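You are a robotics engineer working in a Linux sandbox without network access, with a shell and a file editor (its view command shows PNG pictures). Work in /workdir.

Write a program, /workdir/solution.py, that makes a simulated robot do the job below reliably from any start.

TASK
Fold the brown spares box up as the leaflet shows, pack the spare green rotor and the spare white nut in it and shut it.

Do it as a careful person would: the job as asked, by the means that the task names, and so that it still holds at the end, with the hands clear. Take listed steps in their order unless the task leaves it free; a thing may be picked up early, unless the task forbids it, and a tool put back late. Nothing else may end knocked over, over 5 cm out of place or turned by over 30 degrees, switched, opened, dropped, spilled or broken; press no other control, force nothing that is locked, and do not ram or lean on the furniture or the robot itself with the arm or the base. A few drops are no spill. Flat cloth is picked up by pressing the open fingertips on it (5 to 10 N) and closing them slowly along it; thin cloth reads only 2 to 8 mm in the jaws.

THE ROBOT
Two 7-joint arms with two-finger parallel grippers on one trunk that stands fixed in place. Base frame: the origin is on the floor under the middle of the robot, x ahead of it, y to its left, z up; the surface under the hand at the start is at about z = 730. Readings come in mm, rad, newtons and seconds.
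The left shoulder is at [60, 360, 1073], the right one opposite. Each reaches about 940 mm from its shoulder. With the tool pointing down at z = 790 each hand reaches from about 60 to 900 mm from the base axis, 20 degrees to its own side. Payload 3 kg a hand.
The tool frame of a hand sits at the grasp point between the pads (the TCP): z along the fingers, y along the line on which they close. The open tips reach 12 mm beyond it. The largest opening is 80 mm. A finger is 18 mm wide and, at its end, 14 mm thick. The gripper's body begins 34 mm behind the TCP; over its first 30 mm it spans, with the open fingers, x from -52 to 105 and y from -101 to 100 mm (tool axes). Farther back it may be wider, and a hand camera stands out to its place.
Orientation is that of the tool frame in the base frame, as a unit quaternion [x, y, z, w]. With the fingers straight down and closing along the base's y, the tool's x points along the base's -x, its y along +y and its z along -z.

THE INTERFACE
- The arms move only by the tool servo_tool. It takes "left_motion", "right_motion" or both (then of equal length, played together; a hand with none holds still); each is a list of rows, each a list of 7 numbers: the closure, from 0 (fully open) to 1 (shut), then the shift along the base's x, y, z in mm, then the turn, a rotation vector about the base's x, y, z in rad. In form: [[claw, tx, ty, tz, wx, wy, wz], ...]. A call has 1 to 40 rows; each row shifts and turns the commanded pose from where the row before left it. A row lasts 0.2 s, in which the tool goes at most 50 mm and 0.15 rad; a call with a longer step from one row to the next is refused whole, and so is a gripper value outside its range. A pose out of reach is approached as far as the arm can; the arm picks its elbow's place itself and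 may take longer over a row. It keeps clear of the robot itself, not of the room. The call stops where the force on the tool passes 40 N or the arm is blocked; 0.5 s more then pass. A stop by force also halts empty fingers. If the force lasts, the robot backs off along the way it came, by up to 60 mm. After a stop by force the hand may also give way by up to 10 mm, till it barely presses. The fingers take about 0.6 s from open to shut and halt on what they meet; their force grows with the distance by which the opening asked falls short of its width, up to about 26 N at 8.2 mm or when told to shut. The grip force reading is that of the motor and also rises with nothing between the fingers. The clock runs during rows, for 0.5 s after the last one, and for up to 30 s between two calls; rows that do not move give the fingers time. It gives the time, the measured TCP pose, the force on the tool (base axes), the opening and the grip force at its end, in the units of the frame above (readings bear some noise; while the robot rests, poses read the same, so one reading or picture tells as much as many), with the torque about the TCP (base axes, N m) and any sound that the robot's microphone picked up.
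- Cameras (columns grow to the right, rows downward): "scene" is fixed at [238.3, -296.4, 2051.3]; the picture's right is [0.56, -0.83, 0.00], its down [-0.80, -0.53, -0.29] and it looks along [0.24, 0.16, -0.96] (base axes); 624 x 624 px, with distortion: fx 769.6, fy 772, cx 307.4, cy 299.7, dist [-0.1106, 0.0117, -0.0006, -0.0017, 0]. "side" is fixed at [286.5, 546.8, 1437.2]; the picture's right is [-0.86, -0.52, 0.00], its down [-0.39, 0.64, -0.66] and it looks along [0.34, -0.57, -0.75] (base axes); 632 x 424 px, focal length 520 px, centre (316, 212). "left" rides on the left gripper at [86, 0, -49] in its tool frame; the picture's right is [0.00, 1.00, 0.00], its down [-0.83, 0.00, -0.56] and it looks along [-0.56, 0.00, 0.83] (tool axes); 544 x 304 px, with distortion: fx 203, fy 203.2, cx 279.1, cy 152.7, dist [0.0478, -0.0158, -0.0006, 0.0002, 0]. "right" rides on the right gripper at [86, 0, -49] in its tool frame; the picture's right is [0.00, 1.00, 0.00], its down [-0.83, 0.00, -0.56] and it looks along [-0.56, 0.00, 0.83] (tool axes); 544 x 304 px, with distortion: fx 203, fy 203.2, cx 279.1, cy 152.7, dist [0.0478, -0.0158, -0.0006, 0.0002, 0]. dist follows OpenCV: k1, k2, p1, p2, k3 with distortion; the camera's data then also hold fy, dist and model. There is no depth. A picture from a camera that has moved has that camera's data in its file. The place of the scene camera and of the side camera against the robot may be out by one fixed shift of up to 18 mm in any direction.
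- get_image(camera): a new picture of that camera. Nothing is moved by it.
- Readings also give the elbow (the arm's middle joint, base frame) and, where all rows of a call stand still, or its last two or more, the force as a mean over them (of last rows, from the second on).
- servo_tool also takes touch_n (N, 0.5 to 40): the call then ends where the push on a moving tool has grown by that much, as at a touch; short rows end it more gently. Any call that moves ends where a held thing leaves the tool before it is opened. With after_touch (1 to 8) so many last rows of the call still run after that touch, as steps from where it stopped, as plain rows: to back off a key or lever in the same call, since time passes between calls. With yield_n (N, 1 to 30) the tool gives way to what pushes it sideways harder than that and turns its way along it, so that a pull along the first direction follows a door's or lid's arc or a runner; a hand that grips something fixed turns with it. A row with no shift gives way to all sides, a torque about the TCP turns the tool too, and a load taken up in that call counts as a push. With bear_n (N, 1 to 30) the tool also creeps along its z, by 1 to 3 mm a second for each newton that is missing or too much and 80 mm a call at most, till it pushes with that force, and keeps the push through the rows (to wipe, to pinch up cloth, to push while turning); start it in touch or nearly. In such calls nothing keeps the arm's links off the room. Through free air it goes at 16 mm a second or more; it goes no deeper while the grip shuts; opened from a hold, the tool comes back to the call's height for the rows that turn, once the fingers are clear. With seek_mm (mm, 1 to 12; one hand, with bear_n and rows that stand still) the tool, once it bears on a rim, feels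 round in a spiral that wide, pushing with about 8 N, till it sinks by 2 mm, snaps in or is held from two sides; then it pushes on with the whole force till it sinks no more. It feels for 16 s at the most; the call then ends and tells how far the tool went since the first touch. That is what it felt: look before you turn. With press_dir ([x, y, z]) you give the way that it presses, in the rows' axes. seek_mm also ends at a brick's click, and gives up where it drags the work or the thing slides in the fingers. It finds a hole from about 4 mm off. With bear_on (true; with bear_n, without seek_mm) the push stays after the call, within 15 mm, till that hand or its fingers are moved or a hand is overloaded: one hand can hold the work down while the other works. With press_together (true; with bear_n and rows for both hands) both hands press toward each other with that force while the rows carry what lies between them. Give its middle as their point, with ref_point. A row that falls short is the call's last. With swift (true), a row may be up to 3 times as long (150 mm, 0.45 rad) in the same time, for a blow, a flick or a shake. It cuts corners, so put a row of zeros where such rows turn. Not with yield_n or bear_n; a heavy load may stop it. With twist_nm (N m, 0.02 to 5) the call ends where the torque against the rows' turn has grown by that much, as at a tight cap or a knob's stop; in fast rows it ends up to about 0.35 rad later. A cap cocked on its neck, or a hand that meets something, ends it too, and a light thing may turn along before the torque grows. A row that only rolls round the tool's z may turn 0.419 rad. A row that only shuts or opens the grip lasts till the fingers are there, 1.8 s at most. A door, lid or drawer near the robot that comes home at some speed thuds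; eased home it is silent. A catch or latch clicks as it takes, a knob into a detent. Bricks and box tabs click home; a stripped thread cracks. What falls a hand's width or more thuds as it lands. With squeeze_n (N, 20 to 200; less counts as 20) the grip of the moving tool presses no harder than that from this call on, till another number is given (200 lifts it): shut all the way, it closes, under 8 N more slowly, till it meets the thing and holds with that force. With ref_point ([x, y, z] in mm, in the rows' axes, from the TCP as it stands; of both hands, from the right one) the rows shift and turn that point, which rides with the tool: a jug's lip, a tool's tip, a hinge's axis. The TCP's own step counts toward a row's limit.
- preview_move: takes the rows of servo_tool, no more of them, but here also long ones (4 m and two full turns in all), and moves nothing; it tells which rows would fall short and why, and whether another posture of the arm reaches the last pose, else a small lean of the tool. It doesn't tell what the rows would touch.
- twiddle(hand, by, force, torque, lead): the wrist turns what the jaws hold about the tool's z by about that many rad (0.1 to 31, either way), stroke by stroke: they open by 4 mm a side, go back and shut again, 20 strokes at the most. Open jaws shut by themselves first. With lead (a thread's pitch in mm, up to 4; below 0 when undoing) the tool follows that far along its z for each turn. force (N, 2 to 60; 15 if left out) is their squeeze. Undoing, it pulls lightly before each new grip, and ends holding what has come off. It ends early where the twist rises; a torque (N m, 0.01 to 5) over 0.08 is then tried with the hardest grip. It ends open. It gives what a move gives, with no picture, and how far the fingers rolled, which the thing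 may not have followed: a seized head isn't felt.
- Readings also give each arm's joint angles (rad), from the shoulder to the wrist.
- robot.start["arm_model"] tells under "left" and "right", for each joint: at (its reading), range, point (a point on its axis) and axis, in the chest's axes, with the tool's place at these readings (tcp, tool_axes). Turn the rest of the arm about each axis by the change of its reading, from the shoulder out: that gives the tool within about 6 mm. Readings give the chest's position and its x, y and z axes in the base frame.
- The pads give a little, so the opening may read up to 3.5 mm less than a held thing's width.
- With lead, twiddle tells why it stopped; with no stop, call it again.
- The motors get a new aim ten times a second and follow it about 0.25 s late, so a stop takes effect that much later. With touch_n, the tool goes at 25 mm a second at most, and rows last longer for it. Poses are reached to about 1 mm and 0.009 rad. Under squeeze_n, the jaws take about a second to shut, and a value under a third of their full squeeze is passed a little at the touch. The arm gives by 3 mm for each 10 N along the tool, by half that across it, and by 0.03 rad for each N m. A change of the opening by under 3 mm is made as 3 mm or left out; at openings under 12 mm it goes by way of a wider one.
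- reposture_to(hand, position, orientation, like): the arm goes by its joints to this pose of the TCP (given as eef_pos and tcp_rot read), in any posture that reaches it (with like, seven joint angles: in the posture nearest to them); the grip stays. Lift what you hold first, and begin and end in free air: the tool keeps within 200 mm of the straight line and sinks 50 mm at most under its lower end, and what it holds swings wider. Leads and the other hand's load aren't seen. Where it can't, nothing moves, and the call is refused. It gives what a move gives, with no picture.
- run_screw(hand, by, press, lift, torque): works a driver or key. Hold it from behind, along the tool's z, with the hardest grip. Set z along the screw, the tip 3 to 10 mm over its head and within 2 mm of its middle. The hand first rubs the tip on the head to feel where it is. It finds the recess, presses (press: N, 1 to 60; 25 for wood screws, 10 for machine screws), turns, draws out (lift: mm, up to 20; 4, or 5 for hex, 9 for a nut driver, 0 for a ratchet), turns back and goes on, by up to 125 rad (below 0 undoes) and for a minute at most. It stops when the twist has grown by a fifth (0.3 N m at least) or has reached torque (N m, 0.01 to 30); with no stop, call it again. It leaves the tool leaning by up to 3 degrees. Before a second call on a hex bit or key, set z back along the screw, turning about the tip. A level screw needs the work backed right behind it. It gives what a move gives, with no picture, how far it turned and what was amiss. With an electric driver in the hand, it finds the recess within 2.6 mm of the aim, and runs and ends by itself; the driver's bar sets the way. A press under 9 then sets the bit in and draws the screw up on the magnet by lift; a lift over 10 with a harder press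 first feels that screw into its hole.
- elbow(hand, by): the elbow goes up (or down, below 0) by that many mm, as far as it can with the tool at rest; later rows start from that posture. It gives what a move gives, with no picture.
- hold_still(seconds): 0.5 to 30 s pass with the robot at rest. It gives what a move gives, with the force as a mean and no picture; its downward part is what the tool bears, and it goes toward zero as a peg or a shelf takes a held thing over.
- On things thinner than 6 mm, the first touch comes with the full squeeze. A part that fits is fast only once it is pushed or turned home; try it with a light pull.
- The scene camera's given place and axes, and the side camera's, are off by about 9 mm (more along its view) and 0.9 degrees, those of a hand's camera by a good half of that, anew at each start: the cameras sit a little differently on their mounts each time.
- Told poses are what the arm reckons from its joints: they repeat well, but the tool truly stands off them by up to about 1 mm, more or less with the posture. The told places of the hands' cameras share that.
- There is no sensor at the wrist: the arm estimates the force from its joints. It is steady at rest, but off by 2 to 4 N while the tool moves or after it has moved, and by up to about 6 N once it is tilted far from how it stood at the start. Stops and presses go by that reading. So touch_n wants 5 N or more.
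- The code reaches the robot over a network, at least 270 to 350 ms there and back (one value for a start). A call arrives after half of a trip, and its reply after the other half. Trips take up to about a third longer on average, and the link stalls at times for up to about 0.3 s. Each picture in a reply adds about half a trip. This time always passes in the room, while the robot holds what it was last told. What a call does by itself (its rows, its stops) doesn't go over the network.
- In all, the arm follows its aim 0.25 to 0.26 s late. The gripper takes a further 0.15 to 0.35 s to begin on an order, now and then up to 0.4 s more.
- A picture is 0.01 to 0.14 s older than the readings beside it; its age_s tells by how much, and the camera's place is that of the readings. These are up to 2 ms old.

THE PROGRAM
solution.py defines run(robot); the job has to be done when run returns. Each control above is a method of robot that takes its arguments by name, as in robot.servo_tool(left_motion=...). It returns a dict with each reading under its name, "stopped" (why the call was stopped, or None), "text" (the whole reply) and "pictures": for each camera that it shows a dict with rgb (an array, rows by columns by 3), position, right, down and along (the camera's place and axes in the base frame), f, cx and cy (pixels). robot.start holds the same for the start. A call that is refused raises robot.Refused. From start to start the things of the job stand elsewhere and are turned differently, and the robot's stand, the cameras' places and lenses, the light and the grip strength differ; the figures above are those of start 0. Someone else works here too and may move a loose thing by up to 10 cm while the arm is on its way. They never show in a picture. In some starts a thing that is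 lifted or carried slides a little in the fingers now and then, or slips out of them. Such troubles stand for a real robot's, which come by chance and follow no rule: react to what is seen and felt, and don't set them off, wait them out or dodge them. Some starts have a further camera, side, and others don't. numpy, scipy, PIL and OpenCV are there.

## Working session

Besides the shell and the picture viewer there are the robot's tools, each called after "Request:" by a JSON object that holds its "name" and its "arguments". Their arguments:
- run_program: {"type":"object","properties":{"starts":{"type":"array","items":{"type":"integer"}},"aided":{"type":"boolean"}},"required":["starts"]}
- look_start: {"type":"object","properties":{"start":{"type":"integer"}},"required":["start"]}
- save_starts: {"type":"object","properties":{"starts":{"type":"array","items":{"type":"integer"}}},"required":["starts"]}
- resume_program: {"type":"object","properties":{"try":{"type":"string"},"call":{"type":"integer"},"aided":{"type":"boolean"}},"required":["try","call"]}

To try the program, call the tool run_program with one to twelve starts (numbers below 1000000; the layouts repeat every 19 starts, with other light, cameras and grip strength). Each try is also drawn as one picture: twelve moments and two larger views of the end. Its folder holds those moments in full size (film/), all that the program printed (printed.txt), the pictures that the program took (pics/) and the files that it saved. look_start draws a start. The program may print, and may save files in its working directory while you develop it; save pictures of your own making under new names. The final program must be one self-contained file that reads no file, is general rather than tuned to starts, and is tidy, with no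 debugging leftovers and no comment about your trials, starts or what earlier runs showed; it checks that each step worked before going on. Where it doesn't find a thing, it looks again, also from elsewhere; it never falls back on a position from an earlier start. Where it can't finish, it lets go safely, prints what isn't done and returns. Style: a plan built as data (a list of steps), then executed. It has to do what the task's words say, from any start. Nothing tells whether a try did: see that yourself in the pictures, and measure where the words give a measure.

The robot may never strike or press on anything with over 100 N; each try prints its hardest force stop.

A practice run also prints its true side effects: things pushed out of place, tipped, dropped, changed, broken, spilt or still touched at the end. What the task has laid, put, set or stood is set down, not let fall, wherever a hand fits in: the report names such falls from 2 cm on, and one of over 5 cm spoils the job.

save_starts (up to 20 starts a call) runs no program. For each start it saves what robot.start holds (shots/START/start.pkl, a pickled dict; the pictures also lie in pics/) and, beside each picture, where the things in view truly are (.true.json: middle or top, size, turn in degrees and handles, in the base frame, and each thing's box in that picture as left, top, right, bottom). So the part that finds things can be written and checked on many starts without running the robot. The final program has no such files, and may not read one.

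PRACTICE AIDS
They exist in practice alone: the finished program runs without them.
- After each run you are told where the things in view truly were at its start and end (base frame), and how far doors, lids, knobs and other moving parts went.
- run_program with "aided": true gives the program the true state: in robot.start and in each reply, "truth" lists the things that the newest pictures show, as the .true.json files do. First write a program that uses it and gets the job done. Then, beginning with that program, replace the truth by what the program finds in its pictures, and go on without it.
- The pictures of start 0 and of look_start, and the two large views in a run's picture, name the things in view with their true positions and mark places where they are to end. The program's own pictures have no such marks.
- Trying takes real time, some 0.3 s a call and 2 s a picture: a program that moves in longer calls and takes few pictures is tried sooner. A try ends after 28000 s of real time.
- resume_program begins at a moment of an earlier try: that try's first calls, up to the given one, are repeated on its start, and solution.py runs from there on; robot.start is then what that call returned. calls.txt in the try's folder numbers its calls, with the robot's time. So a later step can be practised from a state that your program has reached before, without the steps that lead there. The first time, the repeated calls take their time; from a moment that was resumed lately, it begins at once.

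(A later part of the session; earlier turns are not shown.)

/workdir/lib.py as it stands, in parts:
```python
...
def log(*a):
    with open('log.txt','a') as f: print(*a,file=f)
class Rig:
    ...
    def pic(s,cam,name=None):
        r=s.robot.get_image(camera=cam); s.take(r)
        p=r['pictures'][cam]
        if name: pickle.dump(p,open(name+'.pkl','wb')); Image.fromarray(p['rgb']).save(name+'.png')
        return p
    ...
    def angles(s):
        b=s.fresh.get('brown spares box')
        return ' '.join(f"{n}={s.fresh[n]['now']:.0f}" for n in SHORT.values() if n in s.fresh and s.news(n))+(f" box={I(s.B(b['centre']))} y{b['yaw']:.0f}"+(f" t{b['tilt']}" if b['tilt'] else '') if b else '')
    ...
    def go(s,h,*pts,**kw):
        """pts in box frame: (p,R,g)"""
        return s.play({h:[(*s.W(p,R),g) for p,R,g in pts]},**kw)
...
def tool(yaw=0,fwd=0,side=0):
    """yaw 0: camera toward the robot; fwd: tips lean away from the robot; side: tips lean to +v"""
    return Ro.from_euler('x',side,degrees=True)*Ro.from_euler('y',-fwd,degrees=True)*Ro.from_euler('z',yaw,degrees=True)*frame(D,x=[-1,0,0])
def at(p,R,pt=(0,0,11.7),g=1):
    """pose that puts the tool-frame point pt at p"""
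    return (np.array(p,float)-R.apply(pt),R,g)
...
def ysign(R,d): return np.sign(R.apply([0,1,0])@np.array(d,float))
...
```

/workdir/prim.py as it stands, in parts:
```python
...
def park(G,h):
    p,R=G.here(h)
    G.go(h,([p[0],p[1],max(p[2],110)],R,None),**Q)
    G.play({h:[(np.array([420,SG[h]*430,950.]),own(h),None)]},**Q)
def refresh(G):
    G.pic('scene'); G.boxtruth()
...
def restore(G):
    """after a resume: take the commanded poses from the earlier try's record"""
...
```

Request:
{"name": "resume_program", "arguments": {"try": "043_start0", "call": 76, "aided": true}}

```text
start 0: the program ran to its end; ended at 178 s after 19 calls; force stops 0; side effects: spares box is still touched; spares box front is still touched; spares box roll is still touched; spares box inner is still touched; spares box lid is still touched; picture: runs/047_start0/film.png
truly, at the start (base frame, mm): brown spares box middle [541.0, -29.0, 731.0], turned -7.0 degrees; spare green rotor middle [562.0, -396.0, 746.0], turned -139.0 degrees; brown spares box inside top [541.0, -27.0, 733.0], turned -7.0 degrees; spare white nut middle [550.0, -301.0, 743.0], turned -169.0 degrees; brown spares box right side middle [661.0, -43.0, 731.0], turned to 0.0 degrees (shut 90.0, open 0.0); brown spares box right back ear middle [674.0, 69.0, 731.0], turned to 0.0 degrees (shut 90.0, open 0.0); brown spares box back wall middle [554.0, 83.0, 731.0], turned to -0.0 degrees (shut 90.0, open 0.0); brown spares box right front ear middle [647.0, -157.0, 731.0], turned to -0.0 degrees (shut 90.0, open 0.0); brown spares box front wall middle [528.0, -142.0, 731.0], turned to -0.0 degrees (shut 90.0, open 0.0); brown spares box wall top middle [525.0, -169.0, 731.0], turned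 to -0.0 degrees (shut 90.0, open 0.0); brown spares box left side middle [421.0, -15.0, 731.0], turned to 0.0 degrees (shut 90.0, open 0.0); brown spares box right lid wing middle [677.0, 181.0, 731.0], turned to 0.0 degrees (shut 90.0, open 0.0); spares box leaflet middle [903.0, -4.0, 863.0], turned -87.0 degrees; brown spares box lid middle [567.0, 191.0, 731.0], turned to 0.0 degrees (shut 90.0, open 0.0); brown spares box inner wall middle [521.0, -196.0, 731.0], turned to 0.0 degrees (shut 90.0, open 0.0); brown spares box left back ear middle [435.0, 97.0, 731.0], turned to 0.0 degrees (shut 90.0, open 0.0)
truly, at the end (base frame, mm): brown spares box middle [477.0, 21.0, 731.0], turned -1.0 degrees; spare green rotor middle [562.0, -396.0, 746.0], turned -139.0 degrees; brown spares box inside top [477.0, 22.0, 733.0], turned -1.0 degrees; spare white nut middle [550.0, -301.0, 743.0], turned -169.0 degrees; brown spares box back wall middle [480.0, 134.0, 731.0], turned to -0.0 degrees (shut 90.0, open 0.0); brown spares box right front ear middle [545.0, -57.0, 756.0], turned to 110.0 degrees (shut 90.0, open 0.0); brown spares box inner wall middle [476.0, -37.0, 779.0], turned to 8.0 degrees (shut 90.0, open 0.0); brown spares box wall top middle [475.0, -64.0, 780.0], turned to 85.1 degrees (shut 90.0, open 0.0); brown spares box front wall middle [475.0, -68.0, 756.0], turned to 90.5 degrees (shut 90.0, open 0.0); brown spares box left back ear middle [380.0, 136.0, 755.0], turned to -7.1 degrees (shut 90.0, open 0.0); brown spares box right side middle [574.0, 19.0, 756.0], turned to 89.5 degrees (shut 90.0, open 0.0); brown spares box lid middle [482.0, 242.0, 731.0], turned to 0.0 degrees (shut 90.0, open 0.0); brown spares box right back ear middle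 [578.0, 131.0, 755.0], turned to -2.4 degrees (shut 90.0, open 0.0); brown spares box left lid wing middle [372.0, 248.0, 732.0], turned to 0.1 degrees (shut 90.0, open 0.0); brown spares box left side middle [380.0, 23.0, 756.0], turned to 89.1 degrees (shut 90.0, open 0.0); brown spares box right lid wing middle [593.0, 243.0, 732.0], turned to 0.1 degrees (shut 90.0, open 0.0)
truly, parts that move: brown spares box right side turns from 90 (shut) to 0 (open) degrees: 0 at the start, 0 to 90.7 on the way, 89.5 at the end; brown spares box right back ear turns from 90 (shut) to 0 (open) degrees: 0 at the start, -2.4 to 0 on the way, -2.4 at the end; brown spares box back wall turns from 90 (shut) to 0 (open) degrees: -0 at the start, -0 to -0 on the way, -0 at the end; brown spares box right front ear turns from 90 (shut) to 0 (open) degrees: -0 at the start, -0 to 123.5 on the way, 110 at the end; brown spares box front wall turns from 90 (shut) to 0 (open) degrees: -0 at the start, -0 to 90.8 on the way, 90.5 at the end; brown spares box wall top turns from 90 (shut) to 0 (open) degrees: -0 at the start, -1.2 to 88.4 on the way, 85.1 at the end; brown spares box left side turns from 90 (shut) to 0 (open) degrees: 0 at the start, 0 to 90.6 on the way, 89.1 at the end; brown spares box right lid wing turns from 90 (shut) to 0 (open) degrees: 0 at the start, 0 to 0.1 on the way, 0.1 at the end
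```

```bash
cd /workdir; my/L
```

```text
/workdir/runs/047_start0
[156] up3  R 50,-76,61 e 0,1,3 F -4,-2,2 w43.5 f0 | LS=91 RS=91 LF=121 RF=123 LB=-7 RB=-2 FW=85 WT=88 IW=11 box=0,0,1 y-1 
[157] up5  R 50,-76,62 e 0,1,1 F -3,-2,1 w43.5 f0 | LS=90 RS=90 LF=117 RF=120 IW=10 box=0,0,1 y-1 
[159] slide  R 51,-67,62 e 1,-2,1 F 1,-4,1 w43.7 f0 | LF=96 RF=116 FW=91 WT=84 IW=8 box=0,0,1 y-1 
[160] p44  R 51,-67,61 e 1,-1,6 F -2,-4,11 w44.3 f2 | LF=90 box=0,0,1 y-1 
[161] p39  R 52,-66,61 e 2,1,10 F -3,-3,20 w44.3 f2 | WT=85 box=0,0,1 y-1 
[163] p34  R 52,-66,61 e 2,2,15 F -7,-6,32 w44.3 f2 |  box=0,0,1 y-1 
[164] e42  R 52,-66,61 e 2,1,7 F -2,-2,14 w44.3 f2 | RF=114 box=0,0,1 y-1 
[165] e46  R 52,-66,61 e 2,0,3 F -1,-3,7 w44.3 f1 |  box=0,0,1 y-1 
[166] p44  R 52,-66,61 e 2,0,5 F -1,-4,10 w44.3 f2 |  box=0,0,1 y-1 
[168] p39  R 52,-66,61 e 2,1,10 F -4,-3,20 w44.3 f2 |  box=0,0,1 y-1 
[169] p34  R 52,-66,61 e 2,2,15 F -7,-6,32 w44.3 f2 |  box=0,0,1 y-1 
[170] e42  R 52,-66,61 e 2,1,7 F -2,-2,14 w44.3 f2 | RF=112 box=0,0,1 y-1 
[172] e46  R 52,-66,61 e 2,0,4 F 0,-3,5 w44.3 f2 |  box=0,0,1 y-1 
[172] p44  R 52,-66,61 e 2,0,6 F -2,-4,9 w44.3 f2 |  box=0,0,1 y-1 
[174] p39  R 52,-66,61 e 2,1,10 F -4,-3,20 w44.3 f2 |  box=0,0,1 y-1 
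[175] p34  R 52,-66,61 e 2,2,15 F -8,-4,32 w44.3 f2 |  box=0,0,1 y-1 
[176] e42  R 52,-66,61 e 2,1,7 F -2,-2,14 w44.3 f2 | RF=111 box=0,0,1 y-1 
[178] e46  R 52,-66,61 e 2,0,4 F 0,-3,5 w44.3 f2 |  box=0,0,1 y-1 
```

```bash
cd /workdir; cat > solution.py <<'EOF'
import sys; sys.path.insert(0,'/workdir')
from prim import *
def run(robot):
    G=Rig(robot); restore(G); refresh(G)
    R=tool(180); h='right'; U=50
    ys=ysign(R,[0,1,0]); W=44
    def N(v,z,w=W,lean=0): return at([U,v,z],tool(180,0,lean),(0,ys*w/2,11.7),1-w/80)
    G.go(h,N(-55,48),step=4,tag='48')
    G.go(h,N(-55,50.5),step=4,tag='50.5')
    G.go(h,*[N(-55,50.5)]*10,step=4,tag='wait')
    G.go(h,N(-47,50.5),step=4,tag='fwd')
    for k in range(3):
        G.go(h,N(-59,50.5),step=4,tag='back')
        G.go(h,N(-47,50.5),step=4,tag='fwd')
    G.go(h,N(-52,47,40),step=4,tag='47')
    G.go(h,N(-54,42,37),step=4,tag='42')
    G.go(h,N(-57,36,34),step=4,tag='36')
    if abs(G.r['right_force'][2])>20: return
    G.go(h,N(-62,28,29),step=3,tag='h')
    G.go(h,N(-70,22,21),step=3,tag='i')
    G.go(h,N(-74,11,17),step=3,tag='j')
    G.go(h,*[at([U,-85,11],R)]*5,squeeze_n=200,tag='pinch')
    G.go(h,*[at([U,-85,11],R,g=0.7)]*5,at([U,-85,90],R,g=0.7),tag='free')
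EOF
```

```text
(no output)
```

Request:
{"name": "resume_program", "arguments": {"try": "043_start0", "call": 76, "aided": true}}

```text
start 0: the program ran to its end; ended at 176 s after 14 calls; force stops 0; side effects: spares box is still touched; spares box roll is still touched; spares box inner is still touched; spares box lid is still touched; picture: runs/048_start0/film.png
truly, at the start (base frame, mm): brown spares box middle [541.0, -29.0, 731.0], turned -7.0 degrees; spare green rotor middle [562.0, -396.0, 746.0], turned -139.0 degrees; brown spares box inside top [541.0, -27.0, 733.0], turned -7.0 degrees; spare white nut middle [550.0, -301.0, 743.0], turned -169.0 degrees; brown spares box right side middle [661.0, -43.0, 731.0], turned to 0.0 degrees (shut 90.0, open 0.0); brown spares box right back ear middle [674.0, 69.0, 731.0], turned to 0.0 degrees (shut 90.0, open 0.0); brown spares box back wall middle [554.0, 83.0, 731.0], turned to -0.0 degrees (shut 90.0, open 0.0); brown spares box right front ear middle [647.0, -157.0, 731.0], turned to -0.0 degrees (shut 90.0, open 0.0); brown spares box front wall middle [528.0, -142.0, 731.0], turned to -0.0 degrees (shut 90.0, open 0.0); brown spares box wall top middle [525.0, -169.0, 731.0], turned to -0.0 degrees (shut 90.0, open 0.0); brown spares box left side middle [421.0, -15.0, 731.0], turned to 0.0 degrees (shut 90.0, open 0.0); brown spares box right lid wing middle [677.0, 181.0, 731.0], turned to 0.0 degrees (shut 90.0, open 0.0); spares box leaflet middle [903.0, -4.0, 863.0], turned -87.0 degrees; brown spares box lid middle [567.0, 191.0, 731.0], turned to 0.0 degrees (shut 90.0, open 0.0); brown spares box inner wall middle [521.0, -196.0, 731.0], turned to 0.0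 degrees (shut 90.0, open 0.0); brown spares box left back ear middle [435.0, 97.0, 731.0], turned to 0.0 degrees (shut 90.0, open 0.0)
truly, at the end (base frame, mm): brown spares box middle [477.0, 21.0, 731.0], turned -1.0 degrees; spare green rotor middle [562.0, -396.0, 746.0], turned -139.0 degrees; brown spares box inside top [477.0, 22.0, 733.0], turned -1.0 degrees; spare white nut middle [550.0, -301.0, 743.0], turned -169.0 degrees; brown spares box back wall middle [480.0, 134.0, 731.0], turned to -0.0 degrees (shut 90.0, open 0.0); brown spares box right front ear middle [543.0, -65.0, 756.0], turned to 93.6 degrees (shut 90.0, open 0.0); brown spares box inner wall middle [476.0, -39.0, 779.0], turned to 3.1 degrees (shut 90.0, open 0.0); brown spares box wall top middle [475.0, -66.0, 780.0], turned to 89.9 degrees (shut 90.0, open 0.0); brown spares box front wall middle [475.0, -69.0, 756.0], turned to 88.9 degrees (shut 90.0, open 0.0); brown spares box left back ear middle [380.0, 136.0, 755.0], turned to -7.1 degrees (shut 90.0, open 0.0); brown spares box right side middle [574.0, 18.0, 756.0], turned to 89.1 degrees (shut 90.0, open 0.0); brown spares box lid middle [482.0, 242.0, 731.0], turned to 0.0 degrees (shut 90.0, open 0.0); brown spares box right back ear middle [578.0, 131.0, 755.0], turned to -2.4 degrees (shut 90.0, open 0.0); brown spares box left lid wing middle [372.0, 248.0, 732.0], turned to 0.1 degrees (shut 90.0, open 0.0); brown spares box left side middle [380.0, 23.0, 756.0], turned to 89.1 degrees (shut 90.0, open 0.0); brown spares box right lid wing middle [593.0, 243.0, 732.0], turned to 0.1 degrees (shut 90.0, open 0.0)
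truly, parts that move: brown spares box right side turns from 90 (shut) to 0 (open) degrees: 0 at the start, 0 to 90.7 on the way, 89.1 at the end; brown spares box right back ear turns from 90 (shut) to 0 (open) degrees: 0 at the start, -2.4 to 0 on the way, -2.4 at the end; brown spares box back wall turns from 90 (shut) to 0 (open) degrees: -0 at the start, -0 to -0 on the way, -0 at the end; brown spares box right front ear turns from 90 (shut) to 0 (open) degrees: -0 at the start, -0 to 123.5 on the way, 93.6 at the end; brown spares box front wall turns from 90 (shut) to 0 (open) degrees: -0 at the start, -0 to 88.9 on the way, 88.9 at the end; brown spares box wall top turns from 90 (shut) to 0 (open) degrees: -0 at the start, -0 to 93.6 on the way, 89.9 at the end; brown spares box left side turns from 90 (shut) to 0 (open) degrees: 0 at the start, 0 to 90.5 on the way, 89.1 at the end; brown spares box right lid wing turns from 90 (shut) to 0 (open) degrees: 0 at the start, 0 to 0.1 on the way, 0.1 at the end
```

```bash
cd /workdir; my/L
```

```text
/workdir/runs/048_start0
[157] 48  R 50,-76,62 e 0,1,2 F -2,-1,1 w43.5 f0 | LS=90 RS=90 RF=122 LB=-7 RB=-2 FW=84 WT=88 IW=11 box=0,0,1 y-1 
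[158] 50.5  R 50,-77,63 e 0,0,1 F -2,-2,0 w43.5 f0 | LS=89 RS=89 RF=117 IW=9 box=0,0,1 y-1 
[160] wait  R 50,-77,63 e 0,0,1 F -2,-2,0 w43.5 f0 |  box=0,0,1 y-1 
[162] fwd  R 51,-69,63 e 1,0,1 F 0,-4,-1 w43.3 f0 | RF=115 FW=88 WT=85 IW=8 box=0,0,1 y-1 
[163] back  R 51,-80,64 e 1,1,2 F 1,2,1 w43.9 f0 | RF=97 FW=76 WT=92 IW=10 box=0,0,1 y-1 
[165] fwd  R 51,-69,63 e 1,0,1 F 1,-4,-1 w43.5 f0 | RF=102 FW=85 WT=88 IW=8 box=0,0,1 y-1 
[166] back  R 51,-79,64 e 1,2,2 F 2,3,1 w44.3 f1 | RF=90 FW=75 WT=94 IW=11 box=0,0,1 y-1 
[168] fwd  R 50,-69,63 e 0,0,1 F 1,-4,1 w43.5 f0 | RF=95 FW=85 WT=88 IW=8 box=0,0,1 y-1 
[169] back  R 50,-78,63 e 0,3,1 F -1,4,0 w44.3 f2 | RF=89 FW=79 WT=90 IW=10 box=0,0,1 y-1 
[170] fwd  R 50,-69,63 e 0,0,1 F 0,-2,1 w43.5 f0 | RF=94 FW=85 WT=88 IW=7 box=0,0,1 y-1 
[172] 47  R 50,-71,63 e 0,1,4 F -2,0,8 w41.2 f2 | RF=92 WT=90 box=0,0,1 y-1 
[174] 42  R 50,-71,62 e 0,2,9 F -6,-4,18 w37.8 f1 | FW=86 IW=5 box=0,0,1 y-1 
[176] 36  R 51,-70,62 e 1,4,15 F -8,-4,30 w34.4 f2 | RF=94 FW=89 IW=3 box=0,0,1 y-1 
```

```bash
cd /workdir; my/C 170 048; my/C 160 046; cat > solution.py <<'EOF'
import sys; sys.path.insert(0,'/workdir')
from prim import *
def run(robot):
    G=Rig(robot); restore(G); refresh(G)
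    R=tool(180); h='right'; U=50
    ys=ysign(R,[0,1,0]); W=44
    def N(v,z,w=W,lean=0): return at([U,v,z],tool(180,0,lean),(0,ys*w/2,11.7),1-w/80)
    G.go(h,N(-49,50.5,48),N(-50,50.5,52),step=4,tag='open')
    G.go(h,N(-50,45,52),step=4,tag='45')
    G.go(h,N(-51,38,52),step=4,tag='38')
    if abs(G.r['right_force'][2])>20: return
    G.go(h,N(-54,31,44),N(-55,30,38),step=3,tag='31')
    G.go(h,N(-62,23,30),step=3,tag='h')
    G.go(h,N(-70,17,22),step=3,tag='i')
    G.go(h,N(-74,11,17),step=3,tag='j')
    G.go(h,*[at([U,-85,11],R)]*5,squeeze_n=200,tag='pinch')
    G.go(h,*[at([U,-85,11],R,g=0.7)]*5,at([U,-85,90],R,g=0.7),tag='free')
EOF
```

```text
87 170.4 s servo_tool
84 159.8 s servo_tool
```

Request:
{"name": "resume_program", "arguments": {"try": "048_start0", "call": 87, "aided": true}}

```text
start 0: the program ran to its end; ended at 187 s after 10 calls; force stops 0; side effects: spares box is still touched; spares box lid is still touched; picture: runs/049_start0/film.png
truly, at the start (base frame, mm): brown spares box middle [541.0, -29.0, 731.0], turned -7.0 degrees; spare green rotor middle [562.0, -396.0, 746.0], turned -139.0 degrees; brown spares box inside top [541.0, -27.0, 733.0], turned -7.0 degrees; spare white nut middle [550.0, -301.0, 743.0], turned -169.0 degrees; brown spares box right side middle [661.0, -43.0, 731.0], turned to 0.0 degrees (shut 90.0, open 0.0); brown spares box right back ear middle [674.0, 69.0, 731.0], turned to 0.0 degrees (shut 90.0, open 0.0); brown spares box back wall middle [554.0, 83.0, 731.0], turned to -0.0 degrees (shut 90.0, open 0.0); brown spares box right front ear middle [647.0, -157.0, 731.0], turned to -0.0 degrees (shut 90.0, open 0.0); brown spares box front wall middle [528.0, -142.0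, 731.0], turned to -0.0 degrees (shut 90.0, open 0.0); brown spares box wall top middle [525.0, -169.0, 731.0], turned to -0.0 degrees (shut 90.0, open 0.0); brown spares box left side middle [421.0, -15.0, 731.0], turned to 0.0 degrees (shut 90.0, open 0.0); brown spares box right lid wing middle [677.0, 181.0, 731.0], turned to 0.0 degrees (shut 90.0, open 0.0); spares box leaflet middle [903.0, -4.0, 863.0], turned -87.0 degrees; brown spares box lid middle [567.0, 191.0, 731.0], turned to 0.0 degrees (shut 90.0, open 0.0); brown spares box inner wall middle [521.0, -196.0, 731.0], turned to 0.0 degrees (shut 90.0, open 0.0); brown spares box left back ear middle [435.0, 97.0, 731.0], turned to 0.0 degrees (shut 90.0, open 0.0)
truly, at the end (base frame, mm): brown spares box middle [477.0, 21.0, 731.0], turned -1.0 degrees; spare green rotor middle [562.0, -396.0, 746.0], turned -139.0 degrees; brown spares box inside top [477.0, 22.0, 733.0], turned -1.0 degrees; spare white nut middle [550.0, -301.0, 743.0], turned -169.0 degrees; brown spares box back wall middle [480.0, 134.0, 731.0], turned to -0.0 degrees (shut 90.0, open 0.0); brown spares box inner wall middle [475.0, -78.0, 789.0], turned to 35.5 degrees (shut 90.0, open 0.0); brown spares box right front ear middle [552.0, -75.0, 763.0], turned to 74.0 degrees (shut 90.0, open 0.0); brown spares box wall top middle [474.0, -98.0, 772.0], turned to 56.7 degrees (shut 90.0, open 0.0); brown spares box left back ear middle [374.0, 136.0, 754.0], turned to -7.1 degrees (shut 90.0, open 0.0); brown spares box front wall middle [475.0, -84.0, 750.0], turned to 50.7 degrees (shut 90.0, open 0.0); brown spares box lid middle [483.0, 242.0, 731.0], turned to 0.0 degrees (shut 90.0, open 0.0); brown spares box right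 back ear middle [584.0, 131.0, 754.0], turned to -2.4 degrees (shut 90.0, open 0.0); brown spares box right side middle [581.0, 18.0, 755.0], turned to 73.0 degrees (shut 90.0, open 0.0); brown spares box left lid wing middle [372.0, 248.0, 732.0], turned to 0.1 degrees (shut 90.0, open 0.0); brown spares box left front ear middle [399.0, -71.0, 762.0], turned to 74.9 degrees (shut 90.0, open 0.0); brown spares box left side middle [374.0, 23.0, 755.0], turned to 74.2 degrees (shut 90.0, open 0.0)
truly, parts that move: brown spares box right side turns from 90 (shut) to 0 (open) degrees: 0 at the start, 0 to 90.7 on the way, 73 at the end; brown spares box right back ear turns from 90 (shut) to 0 (open) degrees: 0 at the start, -2.4 to 0 on the way, -2.4 at the end; brown spares box back wall turns from 90 (shut) to 0 (open) degrees: -0 at the start, -0 to -0 on the way, -0 at the end; brown spares box right front ear turns from 90 (shut) to 0 (open) degrees: -0 at the start, -0 to 123.5 on the way, 74 at the end; brown spares box front wall turns from 90 (shut) to 0 (open) degrees: -0 at the start, -0 to 90.5 on the way, 50.7 at the end; brown spares box wall top turns from 90 (shut) to 0 (open) degrees: -0 at the start, -0 to 98.2 on the way, 56.7 at the end; brown spares box left side turns from 90 (shut) to 0 (open) degrees: 0 at the start, 0 to 90.5 on the way, 74.2 at the end; brown spares box right lid wing turns from 90 (shut) to 0 (open) degrees: 0 at the start, 0 to 0.1 on the way, 0.1 at the end
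```

```bash
cd /workdir; my/L
```

```text
/workdir/runs/049_start0
[173] open  R 50,-75,63 e 0,1,1 F 1,0,1 w51.7 f1 | LS=89 RS=89 RF=90 LB=-7 RB=-2 FW=82 WT=90 IW=9 box=0,0,1 y-1 
[174] 45  R 50,-74,58 e 0,2,2 F -1,0,1 w51.5 f0 | LS=90 RS=90 WT=94 IW=11 box=0,0,1 y-1 
[175] 38  R 50,-75,52 e 0,2,2 F 0,-1,4 w51.9 f1 | FW=83 WT=88 IW=24 box=0,0,1 y-1 
[177] 31  R 50,-74,42 e 0,0,1 F -1,-3,0 w38.0 f0 | FW=87 WT=94 IW=33 box=0,0,1 y-1  R:fing-FW0 R:fing-WT0
[178] h  R 50,-75,37 e 0,2,2 F 0,0,4 w31.0 f2 | FW=90 WT=98 IW=39 box=0,0,1 y-1  R:fing-FW1 R:fing-WT1
[180] i  R 51,-79,32 e 1,2,3 F 1,2,4 w22.2 f4 | IW=58 box=0,0,1 y-1  R:fing-FW1 R:fing-WT1
[181] j  R 51,-80,31 e 1,3,8 F -3,-1,16 w21.9 f14 | WT=97 IW=60 box=0,0,1 y-1  R:fing-FW0 R:fing-WT1
[183] pinch  R 51,-81,31 e 1,4,8 F -5,3,16 w20.7 f23 | FW=89 WT=96 IW=62 box=0,0,1 y-1  R:fing-FW0 R:fing-WT0
[187] free  R 51,-85,101 e 1,0,0 F 0,1,-2 w23.9 f0 | LS=74 RS=73 RF=74 FW=51 WT=57 IW=36 box=0,0,1 y-1 
```

```bash
cd /workdir; cat > solution.py <<'EOF'
import sys; sys.path.insert(0,'/workdir')
from prim import *
def run(robot):
    G=Rig(robot); restore(G); refresh(G)
    R=tool(180); h='right'; U=50
    ys=ysign(R,[0,1,0]); W=44
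    def N(v,z,w=W,lean=0): return at([U,v,z],tool(180,0,lean),(0,ys*w/2,11.7),1-w/80)
    G.go(h,N(-45,50.5,48),N(-43,50.5,52),N(-41,50.5,56),N(-38,50.5,60),step=3,tag='slide')
    G.go(h,N(-40,50,60),N(-41,43,60),N(-43,36,57),step=4,tag='20')
    if abs(G.r['right_force'][2])>20: return
    G.go(h,N(-46,29,50),N(-50,23.5,42),step=4,tag='40')
    G.go(h,N(-54,19,38),N(-58,16,34),step=3,tag='55')
    G.go(h,N(-64,13,27),step=3,tag='65')
    G.go(h,N(-70,12.5,20),step=3,tag='75')
    G.go(h,N(-76,12.5,13),step=3,tag='85')
    G.go(h,*[at([U,-85.5,12],R)]*5,squeeze_n=200,tag='pinch')
    G.go(h,at([U,-85.5,7],R),step=2,tag='seat')
    G.go(h,*[at([U,-85,9],R,g=0.7)]*5,at([U,-85,90],R,g=0.7),tag='free')
EOF
```

```text
(no output)
```

Request:
{"name": "resume_program", "arguments": {"try": "048_start0", "call": 87, "aided": true}}

```text
start 0: the program ran to its end; ended at 188 s after 11 calls; force stops 0; side effects: spares box is still touched; spares box lid is still touched; picture: runs/050_start0/film.png
truly, at the start (base frame, mm): brown spares box middle [541.0, -29.0, 731.0], turned -7.0 degrees; spare green rotor middle [562.0, -396.0, 746.0], turned -139.0 degrees; brown spares box inside top [541.0, -27.0, 733.0], turned -7.0 degrees; spare white nut middle [550.0, -301.0, 743.0], turned -169.0 degrees; brown spares box right side middle [661.0, -43.0, 731.0], turned to 0.0 degrees (shut 90.0, open 0.0); brown spares box right back ear middle [674.0, 69.0, 731.0], turned to 0.0 degrees (shut 90.0, open 0.0); brown spares box back wall middle [554.0, 83.0, 731.0], turned to -0.0 degrees (shut 90.0, open 0.0); brown spares box right front ear middle [647.0, -157.0, 731.0], turned to -0.0 degrees (shut 90.0, open 0.0); brown spares box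 front wall middle [528.0, -142.0, 731.0], turned to -0.0 degrees (shut 90.0, open 0.0); brown spares box wall top middle [525.0, -169.0, 731.0], turned to -0.0 degrees (shut 90.0, open 0.0); brown spares box left side middle [421.0, -15.0, 731.0], turned to 0.0 degrees (shut 90.0, open 0.0); brown spares box right lid wing middle [677.0, 181.0, 731.0], turned to 0.0 degrees (shut 90.0, open 0.0); spares box leaflet middle [903.0, -4.0, 863.0], turned -87.0 degrees; brown spares box lid middle [567.0, 191.0, 731.0], turned to 0.0 degrees (shut 90.0, open 0.0); brown spares box inner wall middle [521.0, -196.0, 731.0], turned to 0.0 degrees (shut 90.0, open 0.0); brown spares box left back ear middle [435.0, 97.0, 731.0], turned to 0.0 degrees (shut 90.0, open 0.0)
truly, at the end (base frame, mm): brown spares box middle [477.0, 20.0, 731.0], turned -1.0 degrees; spare green rotor middle [562.0, -396.0, 746.0], turned -139.0 degrees; brown spares box inside top [477.0, 22.0, 733.0], turned -1.0 degrees; spare white nut middle [550.0, -301.0, 743.0], turned -169.0 degrees; brown spares box back wall middle [480.0, 134.0, 731.0], turned to -0.0 degrees (shut 90.0, open 0.0); brown spares box inner wall middle [474.0, -77.0, 788.0], turned to 40.2 degrees (shut 90.0, open 0.0); brown spares box right front ear middle [550.0, -75.0, 762.0], turned to 74.8 degrees (shut 90.0, open 0.0); brown spares box wall top middle [474.0, -98.0, 772.0], turned to 56.4 degrees (shut 90.0, open 0.0); brown spares box left back ear middle [374.0, 136.0, 754.0], turned to -7.1 degrees (shut 90.0, open 0.0); brown spares box front wall middle [474.0, -84.0, 750.0], turned to 50.6 degrees (shut 90.0, open 0.0); brown spares box lid middle [483.0, 242.0, 731.0], turned to 0.0 degrees (shut 90.0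, open 0.0); brown spares box right back ear middle [584.0, 130.0, 754.0], turned to -2.4 degrees (shut 90.0, open 0.0); brown spares box right side middle [580.0, 18.0, 755.0], turned to 74.1 degrees (shut 90.0, open 0.0); brown spares box left lid wing middle [372.0, 248.0, 732.0], turned to 0.1 degrees (shut 90.0, open 0.0); brown spares box left front ear middle [399.0, -71.0, 762.0], turned to 74.9 degrees (shut 90.0, open 0.0); brown spares box left side middle [374.0, 23.0, 755.0], turned to 74.2 degrees (shut 90.0, open 0.0)
truly, parts that move: brown spares box right side turns from 90 (shut) to 0 (open) degrees: 0 at the start, 0 to 90.2 on the way, 74.1 at the end; brown spares box right back ear turns from 90 (shut) to 0 (open) degrees: 0 at the start, -2.4 to 0 on the way, -2.4 at the end; brown spares box back wall turns from 90 (shut) to 0 (open) degrees: -0 at the start, -0 to -0 on the way, -0 at the end; brown spares box right front ear turns from 90 (shut) to 0 (open) degrees: -0 at the start, -0 to 95.4 on the way, 74.8 at the end; brown spares box front wall turns from 90 (shut) to 0 (open) degrees: -0 at the start, -0 to 90.3 on the way, 50.6 at the end; brown spares box wall top turns from 90 (shut) to 0 (open) degrees: -0 at the start, -0 to 98.1 on the way, 56.4 at the end; brown spares box left side turns from 90 (shut) to 0 (open) degrees: 0 at the start, 0 to 90.1 on the way, 74.2 at the end; brown spares box right lid wing turns from 90 (shut) to 0 (open) degrees: 0 at the start, 0 to 0.1 on the way, 0.1 at the end
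```

```bash
cd /workdir; my/L
```

```text
/workdir/runs/050_start0
[173] slide  R 51,-68,63 e 1,0,0 F -1,-1,-1 w60.0 f0 | LS=88 RS=88 RF=95 LB=-7 RB=-2 FW=86 WT=87 IW=7 box=0,0,1 y-1 
[175] 20  R 51,-70,50 e 1,1,2 F -3,-1,3 w57.2 f0 | LS=90 RS=90 RF=90 FW=84 WT=91 IW=22 box=0,0,1 y-1 
[176] 40  R 51,-70,38 e 1,1,2 F -3,-2,4 w42.4 f1 | RF=91 FW=90 WT=98 IW=28 box=0,0,1 y-1  R:fing-FW1 R:fing-WT1
[178] 55  R 52,-74,30 e 2,1,2 F 0,0,2 w34.0 f2 | IW=44 box=0,0,1 y-1  R:fing-FW1 R:fing-WT1
[179] 65  R 52,-77,28 e 2,0,3 F -1,0,2 w27.2 f3 | IW=54 box=0,0,1 y-1  R:fing-FW1 R:fing-WT1
[181] 75  R 51,-79,26 e 1,1,2 F 0,1,3 w23.6 f12 | RF=90 WT=97 IW=60 box=0,0,1 y-1  R:fing-FW0 R:fing-WT0
[182] 85  R 51,-80,27 e 1,2,2 F 0,3,2 w21.9 f22 | FW=89 WT=94 IW=66 box=0,0,1 y-1  R:fing-FW0 R:fing-WT0
[184] pinch  R 51,-81,27 e 1,4,3 F 1,7,1 w20.3 f23 | RS=89 WT=89 IW=73 box=0,0,1 y-1  R:fing-FW1 R:fing-WT1
[186] seat  R 51,-82,27 e 1,4,8 F -4,4,15 w20.1 f23 | LS=89 IW=74 box=0,0,1 y-1  R:fing-FW1 R:fing-WT1
[188] free  R 50,-85,102 e 0,0,0 F -2,-2,-4 w23.9 f0 | LS=74 RS=74 RF=75 FW=51 WT=56 IW=40 box=0,-1,1 y-1 
```

```bash
cd /workdir; cat > solution.py <<'EOF'
import sys; sys.path.insert(0,'/workdir')
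from prim import *
def run(robot):
    G=Rig(robot); restore(G); refresh(G)
    R=tool(180); h='right'; U=50
    ys=ysign(R,[0,1,0]); W=44
    def N(v,z,w=W,lean=0): return at([U,v,z],tool(180,0,lean),(0,ys*w/2,11.7),1-w/80)
    G.go(h,N(-65,57,40),N(-65,57,44),N(-65,57,48),step=3,tag='open')
    G.go(h,N(-58,56,52),N(-52,56,56),N(-48,55,60),step=3,tag='fwd')
    G.go(h,N(-58,55,60),step=3,tag='back')
    G.go(h,N(-48,52,60),step=3,tag='fwd')
    G.go(h,N(-58,51,60),step=3,tag='back')
    G.go(h,N(-48,47,60),step=3,tag='fwd')
    G.go(h,N(-57,46,60),step=3,tag='back')
    G.go(h,N(-47,41,60),step=3,tag='fwd')
    if abs(G.r['right_force'][2])>20: return
    G.go(h,N(-48,34,52),step=4,tag='30')
    if abs(G.r['right_force'][2])>20: return
    G.go(h,N(-52,27,42),step=4,tag='40')
    G.go(h,N(-56,22,36),N(-60,19,32),step=3,tag='55')
    G.go(h,N(-65,16,27),step=3,tag='65')
    G.go(h,N(-71,14,20),step=3,tag='75')
    G.go(h,N(-77,13,13),step=3,tag='85')
    G.go(h,*[at([U,-85.5,12],R)]*5,squeeze_n=200,tag='pinch')
    G.go(h,at([U,-85.5,7],R),step=2,tag='seat')
    G.go(h,*[at([U,-85,9],R,g=0.7)]*5,at([U,-85,90],R,g=0.7),tag='free')
EOF
```

```text
(no output)
```

Request:
{"name": "resume_program", "arguments": {"try": "046_start0", "call": 84, "aided": true}}

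```text
start 0: the program ran to its end; ended at 175 s after 10 calls; force stops 0; side effects: spares box is still touched; spares box inner is still touched; spares box lid is still touched; picture: runs/051_start0/film.png
truly, at the start (base frame, mm): brown spares box middle [541.0, -29.0, 731.0], turned -7.0 degrees; spare green rotor middle [562.0, -396.0, 746.0], turned -139.0 degrees; brown spares box inside top [541.0, -27.0, 733.0], turned -7.0 degrees; spare white nut middle [550.0, -301.0, 743.0], turned -169.0 degrees; brown spares box right side middle [661.0, -43.0, 731.0], turned to 0.0 degrees (shut 90.0, open 0.0); brown spares box right back ear middle [674.0, 69.0, 731.0], turned to 0.0 degrees (shut 90.0, open 0.0); brown spares box back wall middle [554.0, 83.0, 731.0], turned to -0.0 degrees (shut 90.0, open 0.0); brown spares box right front ear middle [647.0, -157.0, 731.0], turned to -0.0 degrees (shut 90.0, open 0.0); brown spares box front wall middle [528.0, -142.0, 731.0], turned to -0.0 degrees (shut 90.0, open 0.0); brown spares box wall top middle [525.0, -169.0, 731.0], turned to -0.0 degrees (shut 90.0, open 0.0); brown spares box left side middle [421.0, -15.0, 731.0], turned to 0.0 degrees (shut 90.0, open 0.0); brown spares box right lid wing middle [677.0, 181.0, 731.0], turned to 0.0 degrees (shut 90.0, open 0.0); spares box leaflet middle [903.0, -4.0, 863.0], turned -87.0 degrees; brown spares box lid middle [567.0, 191.0, 731.0], turned to 0.0 degrees (shut 90.0, open 0.0); brown spares box inner wall middle [521.0, -196.0, 731.0], turned to 0.0 degrees (shut 90.0, open 0.0); brown spares box left back ear middle [435.0, 97.0, 731.0], turned to 0.0 degrees (shut 90.0, open 0.0)
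truly, at the end (base frame, mm): brown spares box middle [477.0, 23.0, 731.0], turned -2.0 degrees; spare green rotor middle [562.0, -396.0, 746.0], turned -139.0 degrees; brown spares box inside top [477.0, 24.0, 733.0], turned -2.0 degrees; spare white nut middle [550.0, -301.0, 743.0], turned -169.0 degrees; brown spares box back wall middle [480.0, 136.0, 731.0], turned to -0.0 degrees (shut 90.0, open 0.0); brown spares box right front ear middle [549.0, -50.0, 758.0], turned to 120.3 degrees (shut 90.0, open 0.0); brown spares box wall top middle [475.0, -63.0, 783.0], turned to 18.4 degrees (shut 90.0, open 0.0); brown spares box inner wall middle [475.0, -39.0, 781.0], turned to 79.7 degrees (shut 90.0, open 0.0); brown spares box front wall middle [475.0, -65.0, 756.0], turned to 92.6 degrees (shut 90.0, open 0.0); brown spares box left back ear middle [378.0, 138.0, 755.0], turned to -7.1 degrees (shut 90.0, open 0.0); brown spares box right side middle [576.0, 20.0, 756.0], turned to 84.3 degrees (shut 90.0, open 0.0); brown spares box lid middle [483.0, 244.0, 731.0], turned to 0.0 degrees (shut 90.0, open 0.0); brown spares box right back ear middle [580.0, 133.0, 755.0], turned to -2.4 degrees (shut 90.0, open 0.0); brown spares box left lid wing middle [372.0, 250.0, 732.0], turned to 0.1 degrees (shut 90.0, open 0.0); brown spares box left side middle [378.0, 25.0, 756.0], turned to 84.0 degrees (shut 90.0, open 0.0); brown spares box right lid wing middle [593.0, 244.0, 732.0], turned to 0.1 degrees (shut 90.0, open 0.0)
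truly, parts that move: brown spares box right side turns from 90 (shut) to 0 (open) degrees: 0 at the start, 0 to 84.3 on the way, 84.3 at the end; brown spares box right back ear turns from 90 (shut) to 0 (open) degrees: 0 at the start, -2.4 to 0 on the way, -2.4 at the end; brown spares box back wall turns from 90 (shut) to 0 (open) degrees: -0 at the start, -0 to 0.2 on the way, -0 at the end; brown spares box right front ear turns from 90 (shut) to 0 (open) degrees: -0 at the start, -0 to 120.3 on the way, 120.3 at the end; brown spares box front wall turns from 90 (shut) to 0 (open) degrees: -0 at the start, -0 to 95 on the way, 92.6 at the end; brown spares box wall top turns from 90 (shut) to 0 (open) degrees: -0 at the start, -0 to 18.4 on the way, 18.4 at the end; brown spares box left side turns from 90 (shut) to 0 (open) degrees: 0 at the start, 0 to 84 on the way, 84 at the end; brown spares box right lid wing turns from 90 (shut) to 0 (open) degrees: 0 at the start, 0 to 0.1 on the way, 0.1 at the end
```

```bash
cd /workdir; my/L
```

```text
/workdir/runs/051_start0
[162] open  R 50,-89,71 e 0,0,2 F -1,0,3 w47.7 f0 | LS=74 RS=74 LF=114 RF=115 LB=-7 RB=-2 FW=83 WT=11 IW=82 box=0,0,1 y-2 
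[164] fwd  R 51,-79,68 e 1,-1,2 F -1,-3,2 w59.9 f0 | LS=78 RS=78 LF=119 RF=120 FW=95 WT=10 IW=76 box=0,0,1 y-2 
[165] back  R 51,-86,70 e 1,2,4 F 1,3,3 w60.6 f1 | LS=76 RS=76 LF=110 RF=111 FW=88 IW=80 box=0,0,1 y-2 
[167] fwd  R 51,-79,67 e 1,-1,3 F -2,-4,4 w59.7 f0 | LS=79 RS=79 LF=118 RF=120 FW=94 box=0,0,1 y-2 
[169] back  R 51,-86,68 e 1,2,5 F 0,4,8 w60.8 f2 | LF=110 RF=112 FW=88 IW=84 box=0,0,1 y-2 
[170] fwd  R 51,-80,64 e 1,-2,5 F -4,-6,11 w59.3 f0 | LS=82 RS=82 LF=118 RF=120 FW=93 WT=12 IW=82 box=0,0,1 y-2 
[172] back  R 51,-83,65 e 1,4,7 F -2,6,10 w61.4 f2 | LF=115 RF=116 FW=91 IW=83 box=0,0,1 y-2 
[174] fwd  R 52,-79,62 e 2,-2,10 F -4,-8,20 w58.7 f0 | LS=83 RS=83 LF=118 RF=120 FW=93 WT=15 IW=81 box=0,0,1 y-2 
[175] 30  R 52,-74,61 e 2,0,16 F -8,-9,33 w50.2 f0 | WT=18 IW=80 box=0,0,1 y-2 
```

```bash
cd /workdir; my/C 176 050; cat > solution.py <<'EOF'
import sys; sys.path.insert(0,'/workdir')
from prim import *
def run(robot):
    G=Rig(robot); restore(G); refresh(G); G.both=True
    R=tool(180); h='right'; U=50
    ys=ysign(R,[0,1,0]); W=44
    def N(v,z,w=W,lean=0): return at([U,v,z],tool(180,0,lean),(0,ys*w/2,11.7),1-w/80)
    G.go(h,N(-45,50.5,48),N(-43,50.5,52),N(-41,50.5,56),N(-38,50.5,60),step=3,tag='slide')
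    G.go(h,N(-40,50,60),N(-41,43,60),N(-43,36,57),step=4,tag='20')
    G.go(h,N(-46,29,50),N(-50,22,42),step=4,tag='40')
    G.go(h,N(-53,15,39),N(-56,10,36),step=3,tag='55')
    G.go(h,N(-61,5.5,30),step=3,tag='65')
    G.go(h,N(-68,6,22),step=3,tag='75')
    G.go(h,N(-75,7.5,13),step=3,tag='85')
    G.go(h,*[at([U,-85.5,8],R)]*5,squeeze_n=200,tag='pinch')
    if G.r['right_gripper_width']>12:
        G.go(h,at([U,-85.5,10],R),step=2,tag='up')
        G.go(h,at([U,-89,10],R),step=2,tag='push')
        G.go(h,at([U,-85.5,9],tool(180,0,5)),step=2,turn=0.03,tag='roll')
        G.go(h,at([U,-85.5,8],R),step=2,turn=0.03,tag='roll')
    G.go(h,at([U,-85.5,5],R),step=2,tag='seat')
    G.go(h,*[at([U,-85,8],R,g=0.7)]*5,at([U,-85,90],R,g=0.7),tag='free')
EOF
```

```text
91 176.5 s servo_tool
```

Request:
{"name": "resume_program", "arguments": {"try": "048_start0", "call": 87, "aided": true}}

```text
start 0: the program ran to its end; ended at 190 s after 11 calls; force stops 0; side effects: spares box is still touched; spares box lid is still touched; picture: runs/052_start0/film.png
truly, at the start (base frame, mm): brown spares box middle [541.0, -29.0, 731.0], turned -7.0 degrees; spare green rotor middle [562.0, -396.0, 746.0], turned -139.0 degrees; brown spares box inside top [541.0, -27.0, 733.0], turned -7.0 degrees; spare white nut middle [550.0, -301.0, 743.0], turned -169.0 degrees; brown spares box right side middle [661.0, -43.0, 731.0], turned to 0.0 degrees (shut 90.0, open 0.0); brown spares box right back ear middle [674.0, 69.0, 731.0], turned to 0.0 degrees (shut 90.0, open 0.0); brown spares box back wall middle [554.0, 83.0, 731.0], turned to -0.0 degrees (shut 90.0, open 0.0); brown spares box right front ear middle [647.0, -157.0, 731.0], turned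 to -0.0 degrees (shut 90.0, open 0.0); brown spares box front wall middle [528.0, -142.0, 731.0], turned to -0.0 degrees (shut 90.0, open 0.0); brown spares box wall top middle [525.0, -169.0, 731.0], turned to -0.0 degrees (shut 90.0, open 0.0); brown spares box left side middle [421.0, -15.0, 731.0], turned to 0.0 degrees (shut 90.0, open 0.0); brown spares box right lid wing middle [677.0, 181.0, 731.0], turned to 0.0 degrees (shut 90.0, open 0.0); spares box leaflet middle [903.0, -4.0, 863.0], turned -87.0 degrees; brown spares box lid middle [567.0, 191.0, 731.0], turned to 0.0 degrees (shut 90.0, open 0.0); brown spares box inner wall middle [521.0, -196.0, 731.0], turned to 0.0 degrees (shut 90.0, open 0.0); brown spares box left back ear middle [435.0, 97.0, 731.0], turned to 0.0 degrees (shut 90.0, open 0.0)
truly, at the end (base frame, mm): brown spares box middle [476.0, 21.0, 731.0], turned -1.0 degrees; spare green rotor middle [562.0, -396.0, 746.0], turned -139.0 degrees; brown spares box inside top [476.0, 23.0, 733.0], turned -1.0 degrees; spare white nut middle [550.0, -301.0, 743.0], turned -169.0 degrees; brown spares box back wall middle [478.0, 134.0, 731.0], turned to -0.0 degrees (shut 90.0, open 0.0); brown spares box wall top middle [475.0, -65.0, 780.0], turned to 76.3 degrees (shut 90.0, open 0.0); brown spares box right front ear middle [543.0, -66.0, 756.0], turned to 89.6 degrees (shut 90.0, open 0.0); brown spares box left back ear middle [378.0, 135.0, 755.0], turned to -7.1 degrees (shut 90.0, open 0.0); brown spares box inner wall middle [475.0, -61.0, 758.0], turned to 102.6 degrees (shut 90.0, open 0.0); brown spares box front wall middle [475.0, -68.0, 756.0], turned to 89.6 degrees (shut 90.0, open 0.0); brown spares box lid middle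 [481.0, 242.0, 731.0], turned to 0.0 degrees (shut 90.0, open 0.0); brown spares box right back ear middle [577.0, 132.0, 755.0], turned to -2.4 degrees (shut 90.0, open 0.0); brown spares box right side middle [573.0, 19.0, 756.0], turned to 88.5 degrees (shut 90.0, open 0.0); brown spares box left lid wing middle [370.0, 247.0, 732.0], turned to 0.1 degrees (shut 90.0, open 0.0); brown spares box left side middle [379.0, 23.0, 756.0], turned to 88.5 degrees (shut 90.0, open 0.0); brown spares box right lid wing middle [591.0, 243.0, 732.0], turned to 0.1 degrees (shut 90.0, open 0.0)
truly, parts that move: brown spares box right side turns from 90 (shut) to 0 (open) degrees: 0 at the start, 0 to 90.2 on the way, 88.5 at the end; brown spares box right back ear turns from 90 (shut) to 0 (open) degrees: 0 at the start, -2.4 to 0 on the way, -2.4 at the end; brown spares box back wall turns from 90 (shut) to 0 (open) degrees: -0 at the start, -0 to 0.1 on the way, -0 at the end; brown spares box right front ear turns from 90 (shut) to 0 (open) degrees: -0 at the start, -0 to 95.5 on the way, 89.6 at the end; brown spares box front wall turns from 90 (shut) to 0 (open) degrees: -0 at the start, -0 to 90 on the way, 89.6 at the end; brown spares box wall top turns from 90 (shut) to 0 (open) degrees: -0 at the start, -0 to 97.9 on the way, 76.3 at the end; brown spares box left side turns from 90 (shut) to 0 (open) degrees: 0 at the start, 0 to 90 on the way, 88.5 at the end; brown spares box right lid wing turns from 90 (shut) to 0 (open) degrees: 0 at the start, 0 to 0.1 on the way, 0.1 at the end
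```

```bash
cd /workdir; my/L
```

```text
/workdir/runs/052_start0
[173] slide  L -17,119,14 e 3,-2,12 F -3,1,29 R 51,-68,63 e 1,0,0 F -1,-2,0 w60.0 f0 | LS=88 RS=88 RF=96 LB=-7 RB=-2 FW=87 WT=87 IW=7 box=0,0,1 y-1 
[175] 20  L -17,119,14 e 3,-2,12 F -3,0,29 R 51,-71,50 e 1,1,2 F -3,-1,3 w57.2 f0 | LS=90 RS=90 RF=90 FW=84 WT=90 IW=22 box=0,0,1 y-1 
[176] 40  L -17,119,14 e 3,-2,12 F -3,0,29 R 51,-70,36 e 1,1,2 F 0,-2,4 w42.2 f1 | FW=90 WT=98 IW=30 box=0,0,1 y-1  R:fing-FW1 R:fing-WT1
[179] 55  L -17,119,15 e 3,-2,12 F -2,-1,3 R 51,-73,24 e 1,1,2 F 2,0,-2 w36.5 f2 stopped in row 5 (right hand): the held thing left the tool; the commanded pose is now the measured one | IW=46 box=0,0,2 y-1  R:fing-FW1 R
[180] 65  L -17,119,15 e 3,-2,12 F -2,0,2 R 51,-75,20 e 1,1,2 F 0,0,2 w28.9 f2 | IW=57 box=0,0,1 y-1  R:fing-FW-1 R:fing-WT-0
[182] 75  L -17,119,15 e 3,-2,12 F -2,-1,2 R 51,-79,19 e 1,0,1 F 0,1,0 w25.6 f12 | FW=89 WT=96 IW=63 box=0,-1,1 y-1  R:fing-FW-1 R:body-FW2 R:fing-WT-1 R:body-WT2
[183] 85  L -17,119,15 e 3,-2,12 F -2,0,4 R 50,-82,20 e 0,-1,0 F -1,-2,-2 w20.3 f23 | LS=89 RS=89 WT=81 IW=84 box=-1,-2,2 y-1  R:fing-FW0 R:fing-WT0 R:body-WT1 R:body-IW1
[186] pinch  L -17,119,15 e 3,-1,12 F -3,1,4 R 50,-86,19 e 0,0,0 F -2,-3,-3 w9.3 f24 | FW=90 WT=72 IW=108 box=-1,0,2 y-1  R:fing-FW-0 R:fing-WT-0 R:body-WT0 R:fing-IW-0 R:body-IW0
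[187] seat  L -17,119,15 e 3,-2,12 F -2,0,3 R 50,-86,19 e 0,0,3 F -4,-3,5 w9.3 f24 |  box=-1,0,1 y-1  R:fing-FW-0 R:fing-WT-0 R:body-WT0 R:fing-IW-0 R:body-IW0
[189] free  L -17,119,15 e 3,-2,12 F -2,0,2 R 51,-86,101 e 1,-1,0 F -3,0,-4 w24.3 f0 | WT=76 IW=103 box=-1,0,2 y-1 
```

```bash
cd /workdir; tail -1 runs/052_start0/calls.txt; cat > solution.py <<'EOF'
import sys; sys.path.insert(0,'/workdir')
from prim import *
def run(robot):
    G=Rig(robot); restore(G); refresh(G); G.w=300
    R=tool(180); h='right'; U=50
    G.go(h,*[at([U,-84,70],R)]*4,at([U,-84,57],R),tag='above')
    for z in (52,50,48,46,44,42,40):
        r=G.go(h,at([U,-84,z],R),step=2,tag=f'{z}')
        log({k:v for k,v in r.items() if 'sound' in k})
    G.go(h,at([U,-84,90],R),tag='free')
    log(G.r['text'])
    park(G,'right'); park(G,'left'); G.pic('scene','a'); log(G.angles())
EOF
```

```text
98 189.3 s servo_tool
```

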